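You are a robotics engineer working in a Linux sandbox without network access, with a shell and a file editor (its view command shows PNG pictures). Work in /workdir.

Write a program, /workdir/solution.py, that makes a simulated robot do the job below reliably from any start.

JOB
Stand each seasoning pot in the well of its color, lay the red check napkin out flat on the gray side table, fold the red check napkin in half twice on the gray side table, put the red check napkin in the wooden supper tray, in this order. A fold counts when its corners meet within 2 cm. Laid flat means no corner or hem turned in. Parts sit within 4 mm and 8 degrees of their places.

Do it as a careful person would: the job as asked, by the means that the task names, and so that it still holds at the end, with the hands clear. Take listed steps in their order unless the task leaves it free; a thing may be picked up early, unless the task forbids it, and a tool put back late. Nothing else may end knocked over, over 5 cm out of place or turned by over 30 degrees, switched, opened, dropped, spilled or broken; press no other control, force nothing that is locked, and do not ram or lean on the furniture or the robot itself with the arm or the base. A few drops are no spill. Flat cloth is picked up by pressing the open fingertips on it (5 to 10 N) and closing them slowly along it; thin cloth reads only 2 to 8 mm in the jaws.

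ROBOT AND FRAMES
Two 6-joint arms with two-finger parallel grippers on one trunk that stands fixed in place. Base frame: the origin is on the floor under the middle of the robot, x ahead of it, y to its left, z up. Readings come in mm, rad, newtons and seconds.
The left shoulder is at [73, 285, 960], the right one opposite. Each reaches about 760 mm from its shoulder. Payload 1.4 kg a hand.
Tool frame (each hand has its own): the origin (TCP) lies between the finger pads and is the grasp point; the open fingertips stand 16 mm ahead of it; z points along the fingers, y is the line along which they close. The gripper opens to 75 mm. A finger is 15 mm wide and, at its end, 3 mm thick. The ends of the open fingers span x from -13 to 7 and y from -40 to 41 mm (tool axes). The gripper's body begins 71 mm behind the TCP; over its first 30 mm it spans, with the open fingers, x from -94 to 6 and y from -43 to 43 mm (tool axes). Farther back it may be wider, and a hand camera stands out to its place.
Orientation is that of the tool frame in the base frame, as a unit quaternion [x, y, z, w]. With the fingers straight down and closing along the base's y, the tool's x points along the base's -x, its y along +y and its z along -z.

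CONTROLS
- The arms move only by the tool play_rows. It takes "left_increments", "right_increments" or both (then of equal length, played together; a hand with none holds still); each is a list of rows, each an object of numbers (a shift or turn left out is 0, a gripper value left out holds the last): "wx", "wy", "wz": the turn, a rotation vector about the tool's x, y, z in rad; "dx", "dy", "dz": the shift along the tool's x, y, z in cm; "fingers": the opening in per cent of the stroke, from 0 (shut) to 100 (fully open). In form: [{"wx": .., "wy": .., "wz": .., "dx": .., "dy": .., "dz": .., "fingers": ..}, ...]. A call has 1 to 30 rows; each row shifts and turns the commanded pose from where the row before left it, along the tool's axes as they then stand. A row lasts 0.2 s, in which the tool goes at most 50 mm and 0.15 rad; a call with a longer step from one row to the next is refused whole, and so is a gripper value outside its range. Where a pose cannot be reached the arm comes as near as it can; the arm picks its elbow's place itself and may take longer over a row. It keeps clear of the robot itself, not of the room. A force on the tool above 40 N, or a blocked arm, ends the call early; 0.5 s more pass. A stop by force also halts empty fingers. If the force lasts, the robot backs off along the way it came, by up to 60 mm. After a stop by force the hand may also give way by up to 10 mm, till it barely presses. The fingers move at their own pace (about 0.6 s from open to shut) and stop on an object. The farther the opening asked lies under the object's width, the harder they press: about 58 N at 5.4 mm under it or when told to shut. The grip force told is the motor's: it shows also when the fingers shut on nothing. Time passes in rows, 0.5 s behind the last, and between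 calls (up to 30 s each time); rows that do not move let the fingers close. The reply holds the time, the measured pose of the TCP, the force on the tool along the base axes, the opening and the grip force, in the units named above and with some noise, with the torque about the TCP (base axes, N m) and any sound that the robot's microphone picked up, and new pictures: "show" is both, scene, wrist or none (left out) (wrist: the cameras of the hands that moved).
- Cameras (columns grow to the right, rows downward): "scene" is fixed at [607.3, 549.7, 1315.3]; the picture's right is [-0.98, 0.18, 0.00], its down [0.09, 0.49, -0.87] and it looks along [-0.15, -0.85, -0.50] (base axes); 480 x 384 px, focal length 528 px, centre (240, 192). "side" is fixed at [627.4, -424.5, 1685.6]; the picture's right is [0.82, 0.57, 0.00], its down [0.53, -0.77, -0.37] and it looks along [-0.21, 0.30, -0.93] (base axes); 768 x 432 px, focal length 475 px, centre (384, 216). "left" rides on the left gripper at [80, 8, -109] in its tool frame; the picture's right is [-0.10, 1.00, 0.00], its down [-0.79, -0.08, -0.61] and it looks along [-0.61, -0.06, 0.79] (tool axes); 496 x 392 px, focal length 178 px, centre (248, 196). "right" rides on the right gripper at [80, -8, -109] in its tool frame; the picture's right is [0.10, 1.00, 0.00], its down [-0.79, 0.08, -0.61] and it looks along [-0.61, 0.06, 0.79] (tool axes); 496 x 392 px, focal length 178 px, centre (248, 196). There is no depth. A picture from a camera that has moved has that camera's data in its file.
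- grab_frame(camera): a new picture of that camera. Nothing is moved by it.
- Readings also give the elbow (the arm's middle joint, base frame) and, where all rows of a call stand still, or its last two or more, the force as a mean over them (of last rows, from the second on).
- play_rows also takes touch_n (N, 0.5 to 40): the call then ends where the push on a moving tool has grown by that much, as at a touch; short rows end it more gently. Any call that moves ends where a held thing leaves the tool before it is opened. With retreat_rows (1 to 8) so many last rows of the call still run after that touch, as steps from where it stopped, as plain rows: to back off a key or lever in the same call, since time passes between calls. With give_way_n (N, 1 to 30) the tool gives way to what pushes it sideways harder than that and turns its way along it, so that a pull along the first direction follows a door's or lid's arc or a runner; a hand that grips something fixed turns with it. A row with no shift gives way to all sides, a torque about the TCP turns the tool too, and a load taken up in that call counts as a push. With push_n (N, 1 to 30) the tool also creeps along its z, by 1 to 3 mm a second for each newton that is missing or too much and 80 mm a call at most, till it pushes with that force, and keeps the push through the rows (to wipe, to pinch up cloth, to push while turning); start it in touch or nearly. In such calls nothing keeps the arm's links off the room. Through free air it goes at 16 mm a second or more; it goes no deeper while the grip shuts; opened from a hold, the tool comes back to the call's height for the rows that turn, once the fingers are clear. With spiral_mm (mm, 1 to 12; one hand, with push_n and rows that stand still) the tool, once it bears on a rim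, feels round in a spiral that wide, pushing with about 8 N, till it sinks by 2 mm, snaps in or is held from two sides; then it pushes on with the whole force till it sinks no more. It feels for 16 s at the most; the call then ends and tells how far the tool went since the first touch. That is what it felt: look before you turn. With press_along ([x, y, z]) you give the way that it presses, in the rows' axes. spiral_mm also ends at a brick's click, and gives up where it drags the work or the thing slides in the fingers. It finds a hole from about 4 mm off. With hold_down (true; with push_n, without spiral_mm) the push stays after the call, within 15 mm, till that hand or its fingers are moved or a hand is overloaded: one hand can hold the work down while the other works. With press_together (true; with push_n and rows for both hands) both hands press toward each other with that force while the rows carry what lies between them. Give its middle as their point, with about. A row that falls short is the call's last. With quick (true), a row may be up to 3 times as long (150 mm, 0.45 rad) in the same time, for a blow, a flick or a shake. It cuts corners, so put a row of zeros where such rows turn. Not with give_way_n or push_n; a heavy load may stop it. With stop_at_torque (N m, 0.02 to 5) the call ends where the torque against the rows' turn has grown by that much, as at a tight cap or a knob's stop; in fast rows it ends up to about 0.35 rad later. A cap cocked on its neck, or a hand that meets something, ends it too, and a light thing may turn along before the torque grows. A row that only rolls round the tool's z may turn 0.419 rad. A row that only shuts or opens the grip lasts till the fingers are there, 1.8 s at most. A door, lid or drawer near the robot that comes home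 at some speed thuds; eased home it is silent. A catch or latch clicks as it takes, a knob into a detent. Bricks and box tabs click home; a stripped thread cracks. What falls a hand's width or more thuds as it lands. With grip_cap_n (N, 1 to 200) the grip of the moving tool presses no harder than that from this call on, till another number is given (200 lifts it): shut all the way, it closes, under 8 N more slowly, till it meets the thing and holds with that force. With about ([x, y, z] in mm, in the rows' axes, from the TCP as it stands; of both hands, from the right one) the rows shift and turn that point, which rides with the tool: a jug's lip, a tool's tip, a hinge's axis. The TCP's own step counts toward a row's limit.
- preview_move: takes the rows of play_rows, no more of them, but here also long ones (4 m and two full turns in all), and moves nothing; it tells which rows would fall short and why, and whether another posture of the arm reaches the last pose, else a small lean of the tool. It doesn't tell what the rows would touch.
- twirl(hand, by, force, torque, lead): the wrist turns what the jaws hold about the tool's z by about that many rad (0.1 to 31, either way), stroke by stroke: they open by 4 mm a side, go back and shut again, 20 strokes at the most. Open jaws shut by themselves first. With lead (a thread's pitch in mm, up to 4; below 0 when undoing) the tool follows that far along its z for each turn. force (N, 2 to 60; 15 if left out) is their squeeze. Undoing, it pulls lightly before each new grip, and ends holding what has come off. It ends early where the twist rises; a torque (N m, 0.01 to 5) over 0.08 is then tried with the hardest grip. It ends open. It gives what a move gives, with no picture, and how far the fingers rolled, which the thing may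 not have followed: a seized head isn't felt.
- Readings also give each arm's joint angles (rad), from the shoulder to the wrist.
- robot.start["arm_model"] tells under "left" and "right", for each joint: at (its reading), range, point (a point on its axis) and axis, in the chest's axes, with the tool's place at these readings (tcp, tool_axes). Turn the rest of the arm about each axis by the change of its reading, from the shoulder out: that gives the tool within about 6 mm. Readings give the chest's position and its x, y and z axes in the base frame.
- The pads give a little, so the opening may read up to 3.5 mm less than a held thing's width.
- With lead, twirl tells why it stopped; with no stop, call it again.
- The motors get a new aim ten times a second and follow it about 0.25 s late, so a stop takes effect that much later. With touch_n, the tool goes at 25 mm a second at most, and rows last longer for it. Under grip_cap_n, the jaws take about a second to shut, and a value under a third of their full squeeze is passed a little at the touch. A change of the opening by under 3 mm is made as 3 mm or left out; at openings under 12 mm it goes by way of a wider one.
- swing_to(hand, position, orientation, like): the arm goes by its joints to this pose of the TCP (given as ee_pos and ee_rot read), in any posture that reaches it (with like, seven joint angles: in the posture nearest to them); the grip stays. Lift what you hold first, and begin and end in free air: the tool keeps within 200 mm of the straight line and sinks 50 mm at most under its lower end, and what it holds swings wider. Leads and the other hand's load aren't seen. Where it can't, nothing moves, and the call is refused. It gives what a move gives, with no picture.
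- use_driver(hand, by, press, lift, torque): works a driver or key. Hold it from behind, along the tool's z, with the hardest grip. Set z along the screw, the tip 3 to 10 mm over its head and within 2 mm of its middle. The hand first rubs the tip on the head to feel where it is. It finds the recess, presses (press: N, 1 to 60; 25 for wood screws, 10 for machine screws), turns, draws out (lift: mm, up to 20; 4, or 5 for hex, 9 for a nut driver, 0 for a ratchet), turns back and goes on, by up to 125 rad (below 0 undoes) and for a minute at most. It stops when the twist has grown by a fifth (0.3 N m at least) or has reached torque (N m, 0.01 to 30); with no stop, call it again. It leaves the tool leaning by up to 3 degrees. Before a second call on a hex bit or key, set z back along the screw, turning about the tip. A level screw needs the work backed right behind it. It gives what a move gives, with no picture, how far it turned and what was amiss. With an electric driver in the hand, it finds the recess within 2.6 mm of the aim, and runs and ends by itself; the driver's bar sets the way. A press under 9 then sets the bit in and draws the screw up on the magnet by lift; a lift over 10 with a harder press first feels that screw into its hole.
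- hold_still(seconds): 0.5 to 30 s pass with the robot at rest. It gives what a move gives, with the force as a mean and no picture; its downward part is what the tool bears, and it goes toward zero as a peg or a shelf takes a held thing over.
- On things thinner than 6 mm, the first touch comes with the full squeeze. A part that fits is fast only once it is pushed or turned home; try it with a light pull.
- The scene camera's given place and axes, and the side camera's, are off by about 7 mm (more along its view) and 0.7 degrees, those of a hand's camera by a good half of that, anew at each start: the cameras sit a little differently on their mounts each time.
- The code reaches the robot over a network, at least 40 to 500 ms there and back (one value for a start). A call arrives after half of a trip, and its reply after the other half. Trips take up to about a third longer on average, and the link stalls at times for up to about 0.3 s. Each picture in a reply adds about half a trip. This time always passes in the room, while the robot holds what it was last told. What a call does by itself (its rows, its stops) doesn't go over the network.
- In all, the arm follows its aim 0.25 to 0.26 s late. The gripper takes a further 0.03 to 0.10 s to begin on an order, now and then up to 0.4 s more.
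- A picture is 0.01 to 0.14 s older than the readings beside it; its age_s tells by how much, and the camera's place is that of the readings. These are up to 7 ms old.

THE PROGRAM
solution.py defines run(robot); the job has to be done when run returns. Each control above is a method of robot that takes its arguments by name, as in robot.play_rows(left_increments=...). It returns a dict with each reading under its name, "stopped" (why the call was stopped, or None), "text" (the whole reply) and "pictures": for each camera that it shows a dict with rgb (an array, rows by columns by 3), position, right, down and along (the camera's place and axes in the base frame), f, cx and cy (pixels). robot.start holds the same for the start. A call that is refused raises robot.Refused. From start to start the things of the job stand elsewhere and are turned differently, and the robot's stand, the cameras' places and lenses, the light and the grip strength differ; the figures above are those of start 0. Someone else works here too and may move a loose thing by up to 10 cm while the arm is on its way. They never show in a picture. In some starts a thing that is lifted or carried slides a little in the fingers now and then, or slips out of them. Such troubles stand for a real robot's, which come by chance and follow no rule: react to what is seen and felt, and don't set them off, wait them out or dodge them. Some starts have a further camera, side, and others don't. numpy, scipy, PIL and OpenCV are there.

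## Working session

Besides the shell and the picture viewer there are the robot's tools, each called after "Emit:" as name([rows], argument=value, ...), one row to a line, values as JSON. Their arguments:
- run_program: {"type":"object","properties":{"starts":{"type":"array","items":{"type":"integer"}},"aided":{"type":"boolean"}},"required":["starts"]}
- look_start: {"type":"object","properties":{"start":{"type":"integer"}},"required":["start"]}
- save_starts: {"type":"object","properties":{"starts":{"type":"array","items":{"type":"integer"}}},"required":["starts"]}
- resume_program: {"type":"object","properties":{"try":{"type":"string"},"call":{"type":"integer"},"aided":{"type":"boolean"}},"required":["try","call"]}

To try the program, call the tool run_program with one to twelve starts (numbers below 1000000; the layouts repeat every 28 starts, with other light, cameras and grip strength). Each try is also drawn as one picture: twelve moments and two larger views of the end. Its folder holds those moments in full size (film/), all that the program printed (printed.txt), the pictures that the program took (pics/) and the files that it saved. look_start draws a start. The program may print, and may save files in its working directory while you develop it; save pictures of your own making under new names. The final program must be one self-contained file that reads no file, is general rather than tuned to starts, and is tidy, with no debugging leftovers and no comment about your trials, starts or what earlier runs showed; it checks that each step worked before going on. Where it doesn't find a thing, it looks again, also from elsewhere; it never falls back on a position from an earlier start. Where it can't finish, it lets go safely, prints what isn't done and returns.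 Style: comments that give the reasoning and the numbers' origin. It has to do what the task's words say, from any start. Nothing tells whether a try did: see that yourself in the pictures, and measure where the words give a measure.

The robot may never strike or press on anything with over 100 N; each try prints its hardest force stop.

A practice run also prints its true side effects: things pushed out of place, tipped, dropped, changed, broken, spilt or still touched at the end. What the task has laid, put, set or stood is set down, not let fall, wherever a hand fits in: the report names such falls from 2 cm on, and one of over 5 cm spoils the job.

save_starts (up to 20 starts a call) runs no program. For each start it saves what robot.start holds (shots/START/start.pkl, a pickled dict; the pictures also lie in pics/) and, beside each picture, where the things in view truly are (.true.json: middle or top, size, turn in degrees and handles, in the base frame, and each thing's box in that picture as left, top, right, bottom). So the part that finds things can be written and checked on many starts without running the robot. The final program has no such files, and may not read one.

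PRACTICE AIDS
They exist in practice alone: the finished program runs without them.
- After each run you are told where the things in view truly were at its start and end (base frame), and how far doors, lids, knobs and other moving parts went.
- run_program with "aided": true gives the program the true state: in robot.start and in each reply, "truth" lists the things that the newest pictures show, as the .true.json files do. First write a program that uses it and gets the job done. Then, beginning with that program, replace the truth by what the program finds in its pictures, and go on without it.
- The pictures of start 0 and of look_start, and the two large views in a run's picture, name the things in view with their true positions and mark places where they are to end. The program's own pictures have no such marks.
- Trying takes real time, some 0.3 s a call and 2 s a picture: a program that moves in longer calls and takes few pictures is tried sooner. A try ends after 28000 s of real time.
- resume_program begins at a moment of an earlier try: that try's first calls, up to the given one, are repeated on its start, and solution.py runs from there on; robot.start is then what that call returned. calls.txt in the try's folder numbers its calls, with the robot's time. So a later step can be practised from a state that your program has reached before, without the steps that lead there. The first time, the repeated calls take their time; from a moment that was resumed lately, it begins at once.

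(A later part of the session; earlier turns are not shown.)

```bash
cd /workdir; wc -l src/*.py; cat src/60_clothsight.py
```

```text
   195 src/10_geometry.py
   101 src/20_view.py
   232 src/30_calib.py
   245 src/40_rig.py
   167 src/50_potsight.py
   185 src/55_pots.py
   225 src/60_clothsight.py
   323 src/70_clothmoves.py
   176 src/72_scoop.py
   393 src/75_spread.py
   134 src/80_fold.py
    82 src/85_napkin.py
  2458 total


# ---------------------------------------------------------- seeing the napkin
CHECK, CHECKS = 14.8, 20   # the napkin has 20 by 20 checks: red where two stripes cross, pink on one, white on none


def disc(pixels):
    return cv2.getStructuringElement(cv2.MORPH_ELLIPSE, (pixels, pixels))


class Sight:
    """A level region seen from above, each point in the view that looks down on it most steeply."""

    def __init__(self, views, low, high, z):
        # The two hands' views disagree by some mm, so only those of the last hand are joined.
        planes = [Map(view, low, high, z, 1.5) for view in views if view.name == views[-1].name]
        self.plane, self.xy = planes[0], planes[0].xy
        merit = np.array([cv2.erode(plane.seen, disc(5)) / (1 + (plane.lean(self.xy) ** 2).sum(2)) for plane in planes])
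        best = merit.argmax(0)[None, ..., None]
        self.rgb = np.take_along_axis(np.array([plane.rgb for plane in planes]), best, 0)[0]
        self.seen = (merit.max(0) > 0).astype(np.float32)
        u, v = chroma(cv2.GaussianBlur(self.rgb, (0, 0), 0.7))
        # Red has u near 1.3, and pink a third of that; both less in a glaring light. Wood is yellower.
        tinted = (u > 0.22) & (v < 0.28) & (self.seen > 0)
        red = np.percentile(u[tinted], 80) if tinted.any() else 1.3
        tinted = (u > np.clip(0.19 * red, 0.13, 0.22)) & (v < 0.28) & (self.seen > 0)
        closed = cv2.morphologyEx(np.pad(tinted, 20).astype(np.uint8), cv2.MORPH_CLOSE, disc(19))[20:-20, 20:-20]
        self.reddish = cv2.morphologyEx(closed, cv2.MORPH_OPEN, disc(5))
        count, labels, stats, _ = cv2.connectedComponentsWithStats(self.reddish)
        self.cloth = (labels == 1 + stats[1:, 4].argmax() if count > 1 else labels > 0).astype(np.float32)
        self.points = self.xy[self.cloth > 0]
        self.area = len(self.points) * 1.5 ** 2
        # The number of stripes at each point.
        red = np.percentile(u[self.cloth > 0], 88) if self.area else 1.3
        self.stripes = (np.interp(u / red, [0.06, 0.33, 0.9], [0, 1, 2]) * tinted.any() * (v < 0.35) * self.seen).astype(np.float32)
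        places, reds = junctions(self)
        self.patches, self.checked = patches(self, places, reds), len(places) > 20   # a heap has 50 junctions; reddish wood has up to 5
        # Raised cloth is displaced differently in each view, which breaks the checks where two of them meet.
        self.parts = [Sight([view], low, high, z) for view in views if len(views) > 1]

    def read(self, layer, xy):
        return self.plane.read(layer, np.asarray(xy)[..., :2])

    def reach(self, point, direction):
        """How far the napkin goes on from this point."""
        return (self.read(self.cloth, point[:2] + np.arange(0, 250, 0.5)[:, None] * unit(direction[:2])) > 0.5).sum() / 2

    def shift_in(self, view, point, guess=np.zeros(3), most=13):
        """How far the cloth round `point` lies from here in another view, and how badly the two match.
        The pattern repeats after two checks, so only at a corner can it be sought more than one check from the `guess`."""
        near = Sight([view], point + guess - 60, point + guess + 60, self.plane.z)
        weight = near.seen * np.exp(-0.5 * ((near.xy - (point + guess)[:2]) ** 2).sum(2) / 25 ** 2)
        shifts = guess[:2] + np.mgrid[-most:most + 1, -most:most + 1].reshape(2, -1).T
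        misfit = np.array([(weight * (near.stripes - self.read(self.stripes, near.xy - shift)) ** 2).sum()
                           for shift in shifts]) / (weight.sum() + 1e-6)
        return at(shifts[misfit < misfit.min() + 0.01].mean(0), 0), misfit.min()

    def outline(self, point, along, out):
        """Points of the napkin's outline from `point` on, 5 mm apart, until it turns off by 35 degrees."""
        offsets = [0.0] * 5
        for s in range(5, 300, 5):
            across = offsets[-1] + np.arange(-12, 13)
            inside = self.read(self.cloth, point + s * along + across[:, None] * out) > 0.5
            offset = across[0] + inside.sum()
            if not inside[:3].all() or inside[-3:].any() or abs(offset - offsets[-5]) > 17:
                break
            offsets.append(offset)
        return point + 5 * np.arange(len(offsets) - 4)[:, None] * along + np.array(offsets[4:])[:, None] * out


def junctions(sight):
    """Places where a red, a white and two pink checks meet, and the direction to the red one."""
    step = sight.plane.step
    grid = np.mgrid[-7:8, -7:8].transpose(1, 2, 0) * step
    window = (np.linalg.norm(grid, axis=2) < 10.6).astype(np.float32)
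    window /= window.sum()
    level = sight.stripes - 1
    angles = np.arange(0, 360, 10)
    misfit = []
    for angle in angles:
        pattern = np.tanh(grid @ rot_z(np.radians(angle - 45))[:2, :2] / 2.5).mean(2).astype(np.float32)
        misfit.append((window * pattern ** 2).sum() - 2 * cv2.filter2D(level, -1, window * pattern))
    misfit = np.array(misfit) + cv2.filter2D(level ** 2, -1, window)
    least = misfit.min(0)
    i, j = np.nonzero((least < 0.14) & (least == cv2.erode(least, disc(11))))
    # Places and directions between the samples come from weighted means round each minimum.
    weight = np.exp(-misfit / 0.03).astype(np.float32)
    sums = [cv2.blur(layer, (5, 5))[i, j] for layer in
            (weight.sum(0), weight.sum(0)[..., None] * sight.xy, np.tensordot(weight, circle(36), (0, 0)))]
    places, reds = sums[1] / sums[0][:, None], unit(sums[2])
    # At a hem the table passes for a white check, but not for a pink one.
    across = 8 * reds[:, ::-1] * [-1, 1]
    true = np.minimum(sight.read(sight.stripes, places + across), sight.read(sight.stripes, places - across)) > 0.45
    return places[true], reds[true]


STEPS = np.array([[1, 0], [0, 1], [-1, 0], [0, -1]])


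def linked(places, reds):
    """Which junctions are neighbours. Only the sides of whole checks count, so that a link
    does not jump from one layer of cloth to another that happens to lie alike."""
    way = places[None] - places[:, None]
    along = unit(way)
    slant = (along * reds[:, None]).sum(2)
    mirrored = reds[:, None] - 2 * slant[..., None] * along   # a neighbour's red check is the mirror image
    links = ((abs(np.linalg.norm(way, axis=2) - CHECK) < 4.5) & (abs(abs(slant) - 0.69) < 0.23)
             & ((mirrored * reds[None]).sum(2) > 0.9))
    links = (links & links.T).astype(np.float32)
    diagonal = (links @ links == 2) & ~np.eye(len(places), dtype=bool)
    return (links > 0) & (diagonal.astype(np.float32) @ links > 0)


class Patch:
    """A piece of the napkin whose checks can be followed without a break. `nodes` holds, for each
    junction's column and row, its place and the directions of rising columns and rows there.
    `hems` holds, for each of the STEPS, the junctions in the last line before a hem."""

    def __init__(self, sight, places, reds, links, seed, taken):
        self.nodes = {}
        queue = [((0, 0), seed)]
        for index, k in queue:
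            if index not in self.nodes and not taken[k]:
                axes = rot_z(np.radians(bearing(reds[k]) - bearing((-1.0) ** np.array(index))))[:2, :2].T
                self.nodes[index], taken[k] = (places[k], axes), True
                queue += [(tuple(index + STEPS[(STEPS @ axes @ (places[j] - places[k])).argmax()]), j)
                          for j in np.flatnonzero(links[k])]
        self.hems = []
        for out in STEPS:
            last = [index for index in self.nodes if tuple(index + out) not in self.nodes
                    and abs(self.hem_depth(sight, index, out) - CHECK) < 4.5]
            lines = [out @ index for index in last]
            self.hems.append([index for index in last if out @ index == max(lines, key=lines.count)])

    def lines(self):
        """For each of the STEPS, how many of them lead to the last line of junctions."""
        return np.array([out @ hem[0] if hem else max(out @ index for index in self.nodes)
                         for out, hem in zip(STEPS, self.hems)])

    def frame(self, heading):
        """The middle's column and row, and the step that leads towards `heading`."""
        lines = self.lines()
        middle = (lines[:2] - lines[2:]) / 2
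        return middle, STEPS[(STEPS @ self.around(middle, 5)[1] @ towards(heading)[:2]).argmax()]

    def steps_across(self, step):
        """The number of steps from the first line of junctions to the last one."""
        return self.lines()[STEPS @ step != 0].sum()

    def around(self, index, reach=2.0):
        """The place at this column and row, which need not be whole, and the steps to the next ones."""
        offsets = np.array(list(self.nodes)) - index
        weight = 1 / (1 + ((offsets / reach) ** 2).sum(1, keepdims=True)) ** 2
        places = np.array([place for place, _ in self.nodes.values()])
        fit = np.linalg.lstsq(weight * np.c_[np.ones(len(offsets)), offsets], weight * places, rcond=None)[0]
        return fit[0], fit[1:]

    def shows(self, sight, index, out):
        """Whether there is cloth at this column and row, unlike the table farther `out`. Of all checks the pink
        ones differ least from the table, by 0.22, and the table differs from itself by up to 0.12."""
        point, steps = self.around(index)
        grid = np.mgrid[-1:2:2, -1:2:2].reshape(2, -1).T * 0.75
        here, beyond = (np.log(1 + sight.read(sight.rgb, p + grid).mean(0)) for p in (point, point + 18 * unit(out @ steps)))
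        return np.linalg.norm(here - beyond) > 0.16

    def hem_depth(self, sight, index, out):
        """How far beyond a junction, in the grid's direction `out`, the checks end on the bare table; or 0."""
        place, axes = self.nodes[index]
        red = (-1.0) ** np.array(index)   # towards the stripes
        along = (red * (out == 0)) @ axes
        depths = np.arange(3, 28.0)
        lines = place + depths[:, None, None] * (out @ axes) + CHECK / 2 * np.array([[-1], [0.7], [1], [1.3]]) * along
        stripes = sight.read(sight.stripes, lines)
        plain, striped, level = stripes[:, 0], stripes[:, 1:].mean(1), 1 + (red @ out > 0)
        if (sight.read(sight.seen, lines).min() < 0.9 or max(striped[-7:].mean(), plain[-7:].mean()) > 0.25
                or abs(striped[:7].mean() - level) > 0.5 or abs(plain[:7].mean() - level + 1) > 0.45):
            return 0
        return depths[3] + (striped[3:] > 0.4 * striped[2:7].mean()).sum() - 0.5


def patches(sight, places, reds):
    """All patches, the largest first."""
    links = linked(places, reds)
    taken = ~links.any(1)
    found = [Patch(sight, places, reds, links, seed, taken) for seed in np.argsort(-links.sum(1)) if not taken[seed]]
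    return sorted(found, key=lambda patch: -len(patch.nodes))


def lies_flat(sight):
    """All checks have to show, the outermost ones too: a corner or hem that is turned in leaves bare table there.
    A single one away from the corners may be lost in a shadow."""
    patch = sight.patches[0] if sight.patches else None
    if not patch or len(patch.nodes) < 345 or any(patch.steps_across(step) != CHECKS - 2 for step in STEPS[:2]):
        return False
    middle, half = patch.frame(0)[0], (CHECKS - 1) / 2
    missing = [s for out, along in zip(STEPS, np.roll(STEPS, 1, 0)) for s in np.linspace(-half, half, CHECKS)
               if not patch.shows(sight, middle + half * out + s * along, out)]
    return len(missing) < 2 and all(abs(s) < half - 1 for s in missing)


def count_folds(sight):
    """How often the napkin is folded in half, as its upper layer and its area tell; None if it lies in any other way.
    There is room for two lines of junctions to be lost in a crease or over the table's edge."""
    if not sight.patches:
        return None
    patch, share = sight.patches[0], sight.area / (CHECK * CHECKS) ** 2
    sides = sorted(patch.steps_across(step) + 2 for step in STEPS[:2])
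    for folds, due in enumerate(([20, 20], [10, 20], [10, 10])):
        if (abs(np.subtract(sides, due)).max() <= 2 and len(patch.nodes) > 0.78 * np.prod(np.subtract(sides, 1))
                and 0.87 < share * 2 ** folds < 1.1 + 0.1 * folds):
            return folds
    return None


def side_facing(sight, heading):
    """The direction of the upper layer's side that faces about towards `heading`."""
    middle, step = sight.patches[0].frame(heading)
    return unit(at(step @ sight.patches[0].around(middle, 3)[1], 0))


def turned_by(before, after):
    """How far the twice folded napkin has turned between two sights. It has a red and a white corner, so all sides look different."""
    offsets, stripes = before.points - before.points.mean(0), before.stripes[before.cloth > 0]
    return min(range(-180, 180, 3), key=lambda turn: np.mean(
        (after.read(after.stripes, after.points.mean(0) + offsets @ rot_z(np.radians(turn))[:2, :2].T) - stripes) ** 2))
```

```bash
cd /workdir; cat src/70_clothmoves.py src/72_scoop.py
```

```text
# ------------------------------------------------------------- handling cloth
TABLE_FRONT = -258.0      # in the room's frame, as are all places below
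TIP = np.array([6.0, 0, 16])   # the end of the fingers' edge that touches first when the hand leans
CLOTH_Z = TABLE_Z + 3
# The orientations a hand may take, as heading, lean and tilt in the frame of the cloth it holds.
# The ridge that a pinch raises runs along that frame's x at the headings 0 and 180.
ANGLE_GRID = np.mgrid[-180:180:15, 4:69:8, -45:46:15].reshape(3, -1).T
TURNS = np.array([aim(heading, lean) @ rot_x(np.radians(tilt)) for heading, lean, tilt in ANGLE_GRID])
HOVER = 80.0   # over the cloth, where a hand is clear of any heap
PINCH_OPENING = 44.0
BARRED = 1e4   # the cost of what cannot be done


def degrees_between(A, B):
    """The angles between all orientations of one stack and all of another."""
    return np.degrees(np.arccos(np.clip((A.reshape(-1, 9) @ B.reshape(-1, 9).T - 1) / 2, -1, 1)))


def tip(rig, hand):
    p, R = rig.tool(hand)
    return p + R @ TIP


def tip_pose(point, R):
    return point - R @ TIP, R


class Station:
    """A point on the way of one or both hands: where their fingertips are, how the cloth between
    the fingers is turned, and how much it matters that they don't twist it. The hands in `strokes` bear
    on the table, and need room along a straight stroke from there: upwards for a pinch, which takes
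    both fingertips, or sideways for smoothing, which takes the one that goes ahead."""

    def __init__(self, tips, frame, care=1.0, strokes=()):
        self.tips, self.frame, self.care, self.strokes = tips, frame, care, dict(strokes)

    def choices(self, rig, hand, opening, margin):
        """The orientations that the arm reaches and that have room, their costs, and the arm's balls."""
        stroke, across = self.strokes.get(hand, np.zeros(3)), TURNS[:, :, 1] @ self.frame.T
        if stroke[2]:
            k = np.flatnonzero((ANGLE_GRID[:, 2] == 0) & (ANGLE_GRID[:, 1] > 10))
        else:
            k, opening = np.flatnonzero((across @ stroke) * across[:, 2] < 1), 25
        points = [self.tips[hand] + s * self.strokes[hand] for s in (1, 0.5) if hand in self.strokes] + [self.tips[hand]]
        for point in points:
            p, R = tip_pose(point, self.frame @ TURNS[k])
            q = posture(hand, p - rig.cal.shift(hand, R), R)[0] - rig.cal.joint_error(hand, HOME_JOINTS)
            slack = np.minimum(q - JOINT_MIN, JOINT_MAX - q).min(1)
            reached = slack > 0.06 + margin / 150
            k, slack = k[reached], slack[reached]
        poses = [tip_pose(point, self.frame @ TURNS[k]) for point in points]
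        gap = np.min([np.minimum(rig.clearance(hand, pose, opening), over_work(rig, hand_points(hand, pose, opening)))
                      for pose in poses], 0)
        twist, _, tilt = np.degrees(np.arcsin(TURNS[k, :, 1].T.clip(-1, 1)))
        lean = (ANGLE_GRID[k, 1] - 12) / 30
        cost = self.care * ((twist / 20) ** 2 + (tilt / 35) ** 2) + lean ** 2 + 5 * ramp(slack, 0.35, 0.08) + 4 * ramp(gap, 16, 4)
        balls = np.concatenate([arm_balls(hand, pose) for pose in poses[::-1]], -2)
        return poses[0][1][gap > 4], cost[gap > 4], balls[gap > 4]


def over_work(rig, points):
    """The least gap between a hand's points and the tray's walls or, but for the fingers, the table."""
    u, v, z = np.moveaxis(within(rig.cal.tray, points), -1, 0)
    outside = np.maximum(abs(u) - TRAY_HALF[0], abs(v) - TRAY_HALF[1])
    inside = np.minimum(BAY_HALF[0] - abs(u - BAY[0]), BAY_HALF[1] - abs(v))
    over_table = np.maximum(z - CLOTH_Z, TABLE_FRONT - u)[..., FINGER_POINTS:]
    return np.minimum(np.max([outside, inside, z - TRAY_RIM_Z], 0).min(-1), over_table.min(-1))


def plan_way(rig, stations, opening, held=False, margin=0):
    """The cost and each hand's poses at all stations; None if there is no such way.
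    With `held`, the way goes on from the hands' present orientations.

    Each hand's cheapest chain of orientations is found by dynamic programming. The hands take
    turns at it, each keeping clear of the other's last chain."""
    choices = {}
    for i in np.argsort([not station.strokes for station in stations], kind="stable"):
        for hand in stations[i].tips:
            choices[hand, i] = stations[i].choices(rig, hand, opening, margin)
            if not len(choices[hand, i][0]):
                return None
    hands, chosen, costs = list(stations[-1].tips), {}, {}
    for hand in hands * len(hands):
        total, before, faced, back = np.zeros(1), rig.goal(hand)[1][None] if held else None, None, {}
        for i in [i for i, station in enumerate(stations) if hand in station.tips]:
            R, cost, balls = choices[hand, i]
            other = OTHER[hand], i
            if other in choices:
                # At first the other hand is only known to need room round its fingertips.
                theirs = choices[other][2]
                gap = gap_between(balls, theirs[chosen[other]] if other in chosen else theirs[0, :1] + [0, 0, 30, 15]) - margin
                cost = cost + 2 * ramp(gap, 15, 0) + np.maximum(-gap, 0) + BARRED * (gap < -6)
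            turn = np.zeros((1, len(R))) if before is None else degrees_between(before, R)
            # A hand that is turned by half a turn looks as good as before, but it has wrung the cloth.
            facing = R[:, :, 1] @ stations[i].frame[:, 1] > 0
            wrung = before is not None and facing != (faced if back else before[:, :, 1] @ stations[i].frame[:, 1] > 0)[:, None]
            ways = total[:, None] + (turn / 25) ** 2 + BARRED * (turn > 55) + 500 * stations[i].care * wrung
            back[i], total, before, faced = ways.argmin(0), ways.min(0) + cost, R, facing
        k, costs[hand] = total.argmin(), total.min()
        for i in reversed(back):
            chosen[hand, i], k = k, back[i][k]
    if max(costs.values()) > BARRED:
        return None
    return sum(costs.values()), [{hand: tip_pose(point, choices[hand, i][0][chosen[hand, i]])
                                  for hand, point in station.tips.items()} for i, station in enumerate(stations)]


def taking(tips, frame, care):
    """The stations for pinching these points, one hand after the other. The hand that holds already may lean aside."""
    stations, holding = [], {}
    for hand, point in tips.items():
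        stations.append(Station({**holding, hand: point}, frame, 2 * care, {hand: HOVER * UP}))
        holding[hand] = point + 10 * UP
    return stations


def paths(way):
    return {hand: [poses[hand] for poses in way] for hand in way[0]}


def held_way(rig, stations, opening):
    """A way on from here for what the hands hold, which the robot itself agrees with; or None."""
    for margin in (0, 12, 24):
        plan = plan_way(rig, stations, opening, True, margin)
        if plan and rig.allows(paths(plan[1])):
            return plan[1]
    return None


def follow(rig, way, step=20):
    """Go through these poses. If the cloth slips from one hand, the other still has to set it down."""
    while way:
        stopped = rig.move(paths(way), step=step)
        if not stopped:
            return
        if "left the tool" not in stopped:
            raise Trouble(stopped)
        far = [sum(np.linalg.norm(rig.tool(hand)[0] - poses[hand][0]) for hand in poses) for poses in way]
        way = way[min(np.argmin(far) + 1, len(way) - 1):]


def press_way(hand, point, R):
    """Leaning fingers skid outwards under a push straight down; a push that leans back as much doesn't."""
    out = outward(hand, point)
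    return unit(-UP - sum(d * np.tan(share * np.arcsin(R[:, 2] @ d)) for d, share in ((out, 0.8), (np.cross(UP, out), 0.4))))


def press_cloth(rig, hands, rows, newtons, **options):
    """Play the same rows with these hands while they press on the table. Returns why they stopped early, or None."""
    turns = [rig.tool(hand)[1] for hand in hands]
    ways = [press_way(hand, tip(rig, hand), R) for hand, R in zip(hands, turns)]
    return rig.play({hand: rows for hand in hands}, push_n=-newtons * np.mean(ways, 0)[2],
                    press_along=unit(sum(way @ R for way, R in zip(ways, turns))).tolist(), **options)


def holds_cloth(rig, hand):
    return 0.4 < rig.opening(hand) < 15   # empty fingers read 0, one thickness about 1


def touch(rig, hand, point, R, opening, newtons):
    """From above, press the open fingertips on this point of the cloth."""
    way = press_way(hand, point, R)
    near = tip_pose(point + 5 * way / way[2], R)
    rig.go({hand: [(near[0] + 25 * UP, R)]}, opening=opening)
    rig.go({hand: [near]}, step=12)
    rig.settle(hand, near, 1.5)
    press_cloth(rig, [hand], [{}] * 5, newtons)
    # The soft wrist comes to rest askew, and a finger that bears harder would drag the cloth from under the other.
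    tilts = []
    for _ in range(4):
        now = rig.tool(hand)[1]
        tilt = now[2, 1] - R[2, 1]
        tilts.append(np.degrees(tilt))
        if abs(tilt) < np.radians(0.25):
            break
        turn = -tilt * np.cross(now[:, 1], UP) @ now
        press_cloth(rig, [hand], [dict(zip(("wx", "wy", "wz"), turn.clip(-0.08, 0.08))), {}], newtons, about=TIP.tolist())
    LOG('   pressed', hand, within(rig.room, point)[:2], ANGLES(R), tip(rig, hand) - point, 'tilts', np.array(tilts), rig.reading[hand + '_moment'])


def work_fingers(rig, hands, opening, stride, newtons=None):
    """Bring the fingers to this opening by `stride` mm a row, pressing on the table if `newtons` is given.
    Cloth that buckles between them may pass for a thing that has left them, which ends the call."""
    for _ in range(4):
        start = min(max(rig.opening(hand) for hand in hands), 75)
        rows = [{"fingers": mm / 0.75} for mm in np.linspace(start, opening, 2 + int(abs(start - opening) / stride))[1:]]
        if not (press_cloth(rig, hands, rows, newtons) if newtons else rig.play({hand: rows for hand in hands})):
            return


def pinch(rig, hand, point, R, inward):
    """Press the fingertips on the cloth, shut them and lift a little. True if they hold it.
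    The second attempt is firmer, and is made `inward` of the first."""
    for again in (0, 1):
        touch(rig, hand, point + again * inward, R, PINCH_OPENING + 6 * again, 6 + 3 * again)
        work_fingers(rig, [hand], 0, 12, 6 + 3 * again)
        rig.move({hand: [tip_pose(tip(rig, hand) + 8 * UP, R)]}, step=10)
        LOG('   pinched', tip(rig, hand) - point, 'w', rig.opening(hand), 't', rig.reading['t'])
        if holds_cloth(rig, hand):
            return True
    return False


def take(rig, way, sight=None, inward=np.zeros(3)):
    """Pinch the cloth as planned by `taking`. With the `sight` that the plan rests on, each hand first looks
    from close by where its point really is. Returns the points taken; if one hand fails, both
    let go, and it returns None."""
    hands = list(way[-1])
    turns = {hand: poses[hand][1] for hand, poses in zip(hands, way)}
    points = {hand: poses[hand][0] + poses[hand][1] @ TIP for hand, poses in zip(hands, way)}
    for hand in hands[::-1] if sight else ():
        rig.travel(hand, tip_pose(points[hand] + HOVER * UP, turns[hand]), opening=PINCH_OPENING)
        shift, misfit = sight.shift_in(rig.look(hand), points[hand])
        LOG('   close', hand, shift[:2], round(misfit, 2))
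        if misfit < 0.2:   # flat cloth matches to 0.05; what stands up does not match at all
            points[hand] = points[hand] + shift
        if hand != hands[0]:
            rig.park(hand)
    for i, hand in enumerate(hands):
        if i:
            follow(rig, [{hands[0]: tip_pose(points[hands[0]] + 10 * UP, way[1][hands[0]][1])}])
        rig.travel(hand, tip_pose(points[hand] + HOVER * UP, turns[hand]), opening=PINCH_OPENING)
        if not (rig.allows({hand: [tip_pose(points[hand], turns[hand])]}) and pinch(rig, hand, points[hand], turns[hand], inward)):
            let_go(rig, hands[i::-1])
            return None
    return points


def let_go(rig, hands, opening=36):
    rig.grip({hand: opening for hand in hands})
    withdraw(rig, hands, 65)


def unpinch(rig, hand, stroke):
    """Press, ease the grip and slide along `stroke`, which draws the pinch's ridge flat."""
    press_cloth(rig, [hand], [{}] * 4, 5)
    slide = dict(zip(("dx", "dy", "dz"), stroke @ rig.tool(hand)[1] / 120))
    press_cloth(rig, [hand], [{"fingers": 14 / 0.75}] + 12 * [slide], 4)


def withdraw(rig, hands, opening=None):
    """Draw the fingers back along themselves, and up. On the way up they may open further, to shed cloth that clings."""
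    for hand in hands:
        p, R = rig.tool(hand)
        wide = max(opening or 0, rig.opening(hand))
        ways = [[(first, R), (at(first - back * outward(hand, p), max(first[2], 835)), R)]
                for first in (p - 25 * R[:, 2] + 10 * UP, p + 30 * UP) for back in (0, 25, 60, -25)]
        way = max(ways, key=lambda way: min(min(rig.slack(hand, pose), rig.clearance(hand, pose, wide) / 30, 0.1) for pose in way))
        rig.go({hand: way[:1]}, step=20)
        rig.go({hand: way[1:]}, step=15, opening=opening and min(wide, 75))


def sweep(rig, pin, out):
    """One fingertip pins the napkin here. The other is a little higher, and sweeps `out` over it as the hand opens.
    False if there is no room for that."""
    frame = rot_z(np.radians(bearing(out) - 90))
    way = cheapest(plan_way(rig, [Station({hand: pin + s * out}, frame, 100, {hand: HOVER * UP}) for s in (6, 37)], 75) for hand in SIDE)
    if not way or not len(on_table(rig, pin[None, :2])):
        return False
    (hand, (_, R)), = way[0].items()
    tilt = DEBUG_PICK(rig, [3, 1])
    R = rot(np.radians(tilt) * np.cross(out, UP)) @ R
    rig.park(OTHER[hand])
    rig.travel(hand, tip_pose(pin + 6 * out + HOVER * UP, R), opening=12)
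    touch(rig, hand, pin + 6 * out, R, 12, 5)
    press_cloth(rig, [hand], [{"fingers": mm / 0.75, "dy": 0.35 * np.sign(out @ R[:, 1])} for mm in range(19, 76, 7)], 5)
    LOG('   swept', hand, ANGLES(R), tip(rig, hand) - pin - 37 * out, np.degrees(rig.tool(hand)[1][2, 1] * np.sign(out @ R[:, 1])))
    withdraw(rig, [hand])
    return True


def footprint(rig, sight):
    """Points of the table that have cloth on them. What stands up also hides the table behind it,
    but another piece of table in each view."""
    solid = np.all([(part.reddish > 0) | (part.seen < 1) for part in [sight] + sight.parts], 0)
    return on_table(rig, sight.xy[solid & (sight.cloth > 0)])


def ahead(rig):
    return rot_z(rig.room[2])[:, 0]


def on_table(rig, points):
    return points[within(rig.room, np.c_[points, 0 * points[:, 0]])[:, 0] > TABLE_FRONT + 22]


def slide_way(rig, pins, centre, turn, goal):
    """The plan for sliding the napkin by these points, so that `centre` comes to `goal` and it turns by so many degrees."""
    line = bearing(pins["left"] - pins["right"])
    stations = [Station({hand: p + 70 * UP for hand, p in pins.items()}, rot_z(np.radians(line)), 0.5)]
    for s in np.linspace(0, 1, 3 + int(abs(turn) / 20)):
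        tips = {hand: centre + s * (goal - centre) + rot_z(np.radians(s * turn)) @ (p - centre) for hand, p in pins.items()}
        stray = max([0] + [TABLE_FRONT + 24 - within(rig.room, p)[0] for p in tips.values() if s])
        stations.append(Station({hand: p + stray * ahead(rig) for hand, p in tips.items()}, rot_z(np.radians(line + s * turn)), 0.5))
    return plan_way(rig, stations, 10)


def slide(rig, way):
    """The cloth clings to two shut fingertips, and its layers to each other, better than to the table."""
    depth, (above, *way) = {}, way
    for hand, (p, R) in way[0].items():
        rig.travel(hand, above[hand], opening=0)
        rig.go({hand: [(p + 8 * UP, R)]}, step=12)
        rig.settle(hand, (p + 8 * UP, R), 1.5)
        press_cloth(rig, [hand], [{}] * 6, 4)
        depth[hand] = CLOTH_Z - tip(rig, hand)[2] + 5   # the arm's give makes a steady push of this
        rig.move({hand: [(p + 15 * UP, R)]}, step=10)
    LOG('   slide', [(within(rig.room, p + R @ TIP)[:2].round().tolist(), ANGLES(R)) for p, R in way[0].values()], depth)
    follow(rig, [{hand: (p - depth[hand] * UP, R) for hand, (p, R) in poses.items()} for poses in way], step=8)
    # The soft arms lag behind under the table's friction.
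    for _ in range(2):
        follow(rig, [{hand: (rig.goal(hand)[0] + at(p - rig.tool(hand)[0], 0), R) for hand, (p, R) in way[-1].items()}], step=5)
    LOG('   lag', [(way[-1][hand][0] - rig.tool(hand)[0]) for hand in SIDE])
    withdraw(rig, SIDE)
    return True


def cheapest(plans):
    plans = [plan for plan in plans if plan]
    LOG('   plans', [round(plan[0]) for plan in plans])
    return min(plans, key=lambda plan: plan[0])[1] if plans else None


# ------------------------------------------------- taking a hem by its faces
# A pinch leaves a ridge and a curled corner. But a hem that has been slid over the table's edge
# can be taken by its faces, and stays as smooth as it was.
OVERHANG = 18.0          # a longer end droops too steeply
INSET = 22.0              # of the fingers from the corners
SCOOP_OPENING = 73.0
NEAREST_EDGE = 212.0      # base x. The robot keeps the open fingers that far from its trunk, and 2 mm more per degree of tilt.


def abreast(rig, points, tilt, care):
    """A station for a hem that runs along the table's edge, with the fingers tilted towards the robot."""
    return Station(points, rot_z(rig.room[2]) @ rot_y(np.radians(tilt)) @ rot_z(np.pi / 2), care)


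def carrying(rig, origins, way):
    """Stations along a way of (x, height, tilt), which counts from each hand's origin on the table."""
    return [abreast(rig, {hand: at(p, CLOTH_Z + z) + x * ahead(rig) for hand, p in origins.items()}, tilt, 2 + 4 * ramp(z, 60, 20))
            for x, z, tilt in way]


def on_line(rig, points, x):
    return {hand: place(rig.room, [x, within(rig.room, p)[1], CLOTH_Z]) for hand, p in points.items()}


def scoop_point(rig, edge, tilt, x, z, opening):
    """The point between the fingertips when the outer one is at this x and z from the cloth's edge."""
    t = np.radians(-tilt)
    return edge + rot_z(rig.room[2]) @ [x + opening / 2 * np.cos(t), 0, z + opening / 2 * np.sin(t)]


def scoop_depth(tilt):
    """How low the outer fingertip gets: under the drooping end, if the inner one can stay over the table."""
    return -min(30, 0.88 * SCOOP_OPENING * np.sin(np.radians(-tilt)))


class Sheet:
    """The upper layer of the open or once folded napkin, when it lies lengthwise to the robot."""

    def __init__(self, rig, sight):
        self.sight, self.patch = sight, sight.patches[0]
        (self.middle, self.left), (_, self.ahead) = self.patch.frame(90), self.patch.frame(0)
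        self.half_width = self.patch.steps_across(self.left) / 2 + 1
        self.insets = dict.fromkeys(SIDE, INSET)
        # Lines of junctions may be lost at either end. On the table the near end shows how far the cloth goes on.
        # Over the edge it droops out of sight, and is taken to overhang as it should, or more if nothing is lost at the far end.
        steps = self.patch.steps_across(self.ahead)
        (first, way), (last, _) = (self.patch.around(self.middle + sign * steps / 2 * self.ahead) for sign in (-1, 1))
        way, inside = self.ahead @ way, within(rig.room, at(first, 0))[0] - TABLE_FRONT
        beyond = sight.reach(first, -way) if inside > 25 else inside + OVERHANG + 10 * (sight.reach(last, way) < 21)
        lost = np.clip(round(beyond / CHECK - 1), 0, max(CHECKS - 2 - steps, 0))
        self.middle = self.middle + (CHECKS / 2 - steps / 2 - 1 - lost) * self.ahead

    def abreast(self, depth):
        """A point for each hand, this deep in from the near end."""
        return {hand: at(self.patch.around(self.middle + (depth / CHECK - CHECKS / 2) * self.ahead
                                           + sign * (self.half_width - self.insets[hand] / CHECK) * self.left)[0], CLOTH_Z)
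                for hand, sign in SIDE.items()}


class Scooping:
    """Taking the end of a `piece` of napkin with both hands, or first sliding it to where that can be done.
    The piece tells its points by `abreast`, the stations that follow by `onward`, and goes on by `carry`."""

    def __init__(self, rig, piece):
        self.rig, self.piece, self.edges = rig, piece, piece.abreast(0)
        self.sliding = self.scooping = None
        # Where the end has to lie. A table that is close to the trunk leaves room for little overhang.
        self.x = max(TABLE_FRONT - OVERHANG, NEAREST_EDGE - rig.room[0])

    def plan_scoop(self, edges):
        """The cost, the fingers' tilt, how far they push the end back before they shut, and their orientations.
        Where the table is close to the trunk, the wrists have room for little tilt only."""
        rig = self.rig
        for tilt, push in ((-36, 0), (-28, 0), (-25, 0), (-21, 0), (-21, 10), (-15, 12), (-12, 20), (-5, 20)):
            if min(p[0] for p in edges.values()) < NEAREST_EDGE - 2 * tilt - 14:
                continue
            ends = [abreast(rig, {hand: scoop_point(rig, p, tilt, x, z, opening) for hand, p in edges.items()}, tilt, 3000)
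                    for x, z, opening in ((-4, scoop_depth(tilt), SCOOP_OPENING), (17 + push, 3, 0))]
            plan = plan_way(rig, ends + self.piece.onward(rig, edges, push), 40)
            if plan and plan[0] < 400:
                return plan[0] + 3 * (max(tilt + 28, 0) + push), tilt, push, {hand: R for hand, (_, R) in plan[1][0].items()}
        return None

    def pins(self, depths):
        """Points at one of these depths behind the edges by which the napkin can be slid, or None."""
        sight, chord = self.piece.sight, unit(self.edges["left"] - self.edges["right"])
        inner, pins = cv2.erode(sight.cloth, disc(13)), {}
        for hand, sign in SIDE.items():
            points = [self.piece.abreast(depth)[hand] - sign * more * chord for depth in depths for more in (0, 15, 30)]
            pins[hand] = next((p for p in points if sight.read(inner, p[None])[0] > 0.5 and len(on_table(self.rig, p[None, :2]))), None)
        return None if any(pin is None for pin in pins.values()) else pins

    def plan_return(self):
        """The way that draws the end back onto the table, which also straightens it. Cloth can be pulled, but not pushed."""
        middle = sum(self.edges.values()) / 2
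        pins = filter(None, (self.pins(depths) for depths in ((240, 200, 160, 120, 80), (160, 120, 80))))
        return cheapest(slide_way(self.rig, points, middle, 0, middle + 45 * ahead(self.rig)) for points in pins)

    def plan(self):
        """Plan the next step, and return its cost."""
        rig, edges = self.rig, self.edges
        short = [within(rig.room, p)[0] - self.x for p in edges.values()]
        if -10 < min(short) and max(short) < 7:
            self.scooping = self.plan_scoop(edges)
            if self.scooping:
                return self.scooping[0] / 3
        if max(short) < 12:   # so short a slide would only take up the slack
            self.sliding = self.plan_return()
            return 140 if self.sliding else BARRED
        chord, pins, best = edges["left"] - edges["right"], self.pins((60, 80, 45)), BARRED
        width, turn = np.linalg.norm(chord), wrap(bearing(ahead(rig)) + 90 - bearing(chord))
        if abs(turn) > 55 or not pins:
            return BARRED
        for y in (313, 335, 352) if width > 180 else (300, 340, 380):
            goals = {hand: place(rig.room, [self.x, y + sign * width / 2, CLOTH_Z]) for hand, sign in SIDE.items()}
            sliding = slide_way(rig, pins, sum(edges.values()) / 2, turn, sum(goals.values()) / 2)
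            scooping = sliding and self.plan_scoop(goals)
            if scooping and sliding[0] + scooping[0] + 0.7 * abs(y - 313) < best:
                best, self.sliding = sliding[0] + scooping[0] + 0.7 * abs(y - 313), sliding[1]
        return best / 3 + 80 + 0.6 * abs(turn) if self.sliding else BARRED

    def scoop(self):
        """Pass the outer fingers under the overhanging end, lift it on them and shut. True if both hands hold it."""
        rig, (_, tilt, push, turns) = self.rig, self.scooping
        edges, error = dict(self.edges), dict.fromkeys(SIDE, 0)
        low, last = scoop_depth(tilt), 21 + push - max(tilt + 28, 0) / 4

        def pose(hand, x, z, opening=SCOOP_OPENING):
            return tip_pose(scoop_point(rig, edges[hand], tilt, x, z, opening) + error[hand], turns[hand])

        def up_the_face(hand):
            face = TABLE_FRONT - within(rig.room, edges[hand])[0]
            # The end clings to the finger. Pushed in while it is low, it would be turned under.
            return [pose(hand, min(face - gap, most), max(z, low)) for gap, most, z in ((5, 14, low), (4, 14, -10), (3, 18, 2))]

        for hand in SIDE:
            rig.travel(hand, pose(hand, -2, 50), opening=SCOOP_OPENING)
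            shift, misfit = self.piece.sight.shift_in(rig.look(hand), edges[hand] + 45 * ahead(rig))
            LOG('   close', hand, shift[:2], round(misfit, 2))
            # The slanting view misjudges the shift along the edge.
            edges[hand] = edges[hand] + (misfit < 0.25) * (shift @ ahead(rig)) * ahead(rig)
            rig.go({hand: [pose(hand, -7, 8), pose(hand, -7, max(low, -8)), pose(hand, 3, low)]}, step=10)
            rig.settle(hand, pose(hand, 3, low), 1.2)
            error[hand] = rig.goal(hand)[0] - pose(hand, 3, low)[0]
        DEBUG_SYM(rig, 'low')
        rig.move({hand: up_the_face(hand) + [pose(hand, last, 5)] for hand in SIDE}, step=5)
        DEBUG_SYM(rig, 'up')
        if any(np.linalg.norm(rig.goal(hand)[0] - error[hand] - rig.tool(hand)[0]) > 8 for hand in SIDE):
            LOG('OP caught')
            return False   # a finger has caught on the table's edge
        for opening in (45, 25, 10, 0):
            rig.move({hand: [pose(hand, last, 5, opening)] for hand in SIDE}, step=5, opening=opening)
        work_fingers(rig, SIDE, 0, 5)
        DEBUG_SYM(rig, 'shut')
        return all(holds_cloth(rig, hand) for hand in SIDE)

    def run(self):
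        """False if the end could not be taken."""
        rig = self.rig
        LOG('OP', 'scoop' + type(self.piece).__name__ if self.scooping else 'slide', [within(rig.room, p)[:2].round().tolist() for p in self.edges.values()], self.scooping and (round(self.scooping[0]), self.scooping[1:3], [ANGLES(R) for R in self.scooping[3].values()]))
        if not self.scooping:
            return slide(rig, self.sliding)
        way = self.scoop() and held_way(rig, self.piece.onward(rig, {hand: tip(rig, hand) for hand in SIDE}, self.scooping[2]), 20)
        if not way:
            LOG('OP undo')
            let_go(rig, SIDE, max(30, rig.opening("left")))
            rig.park_both()
            way = self.plan_return()
            if way:
                slide(rig, way)
            return False
        self.piece.carry(rig, way)
        let_go(rig, SIDE, 14)
        return True
```

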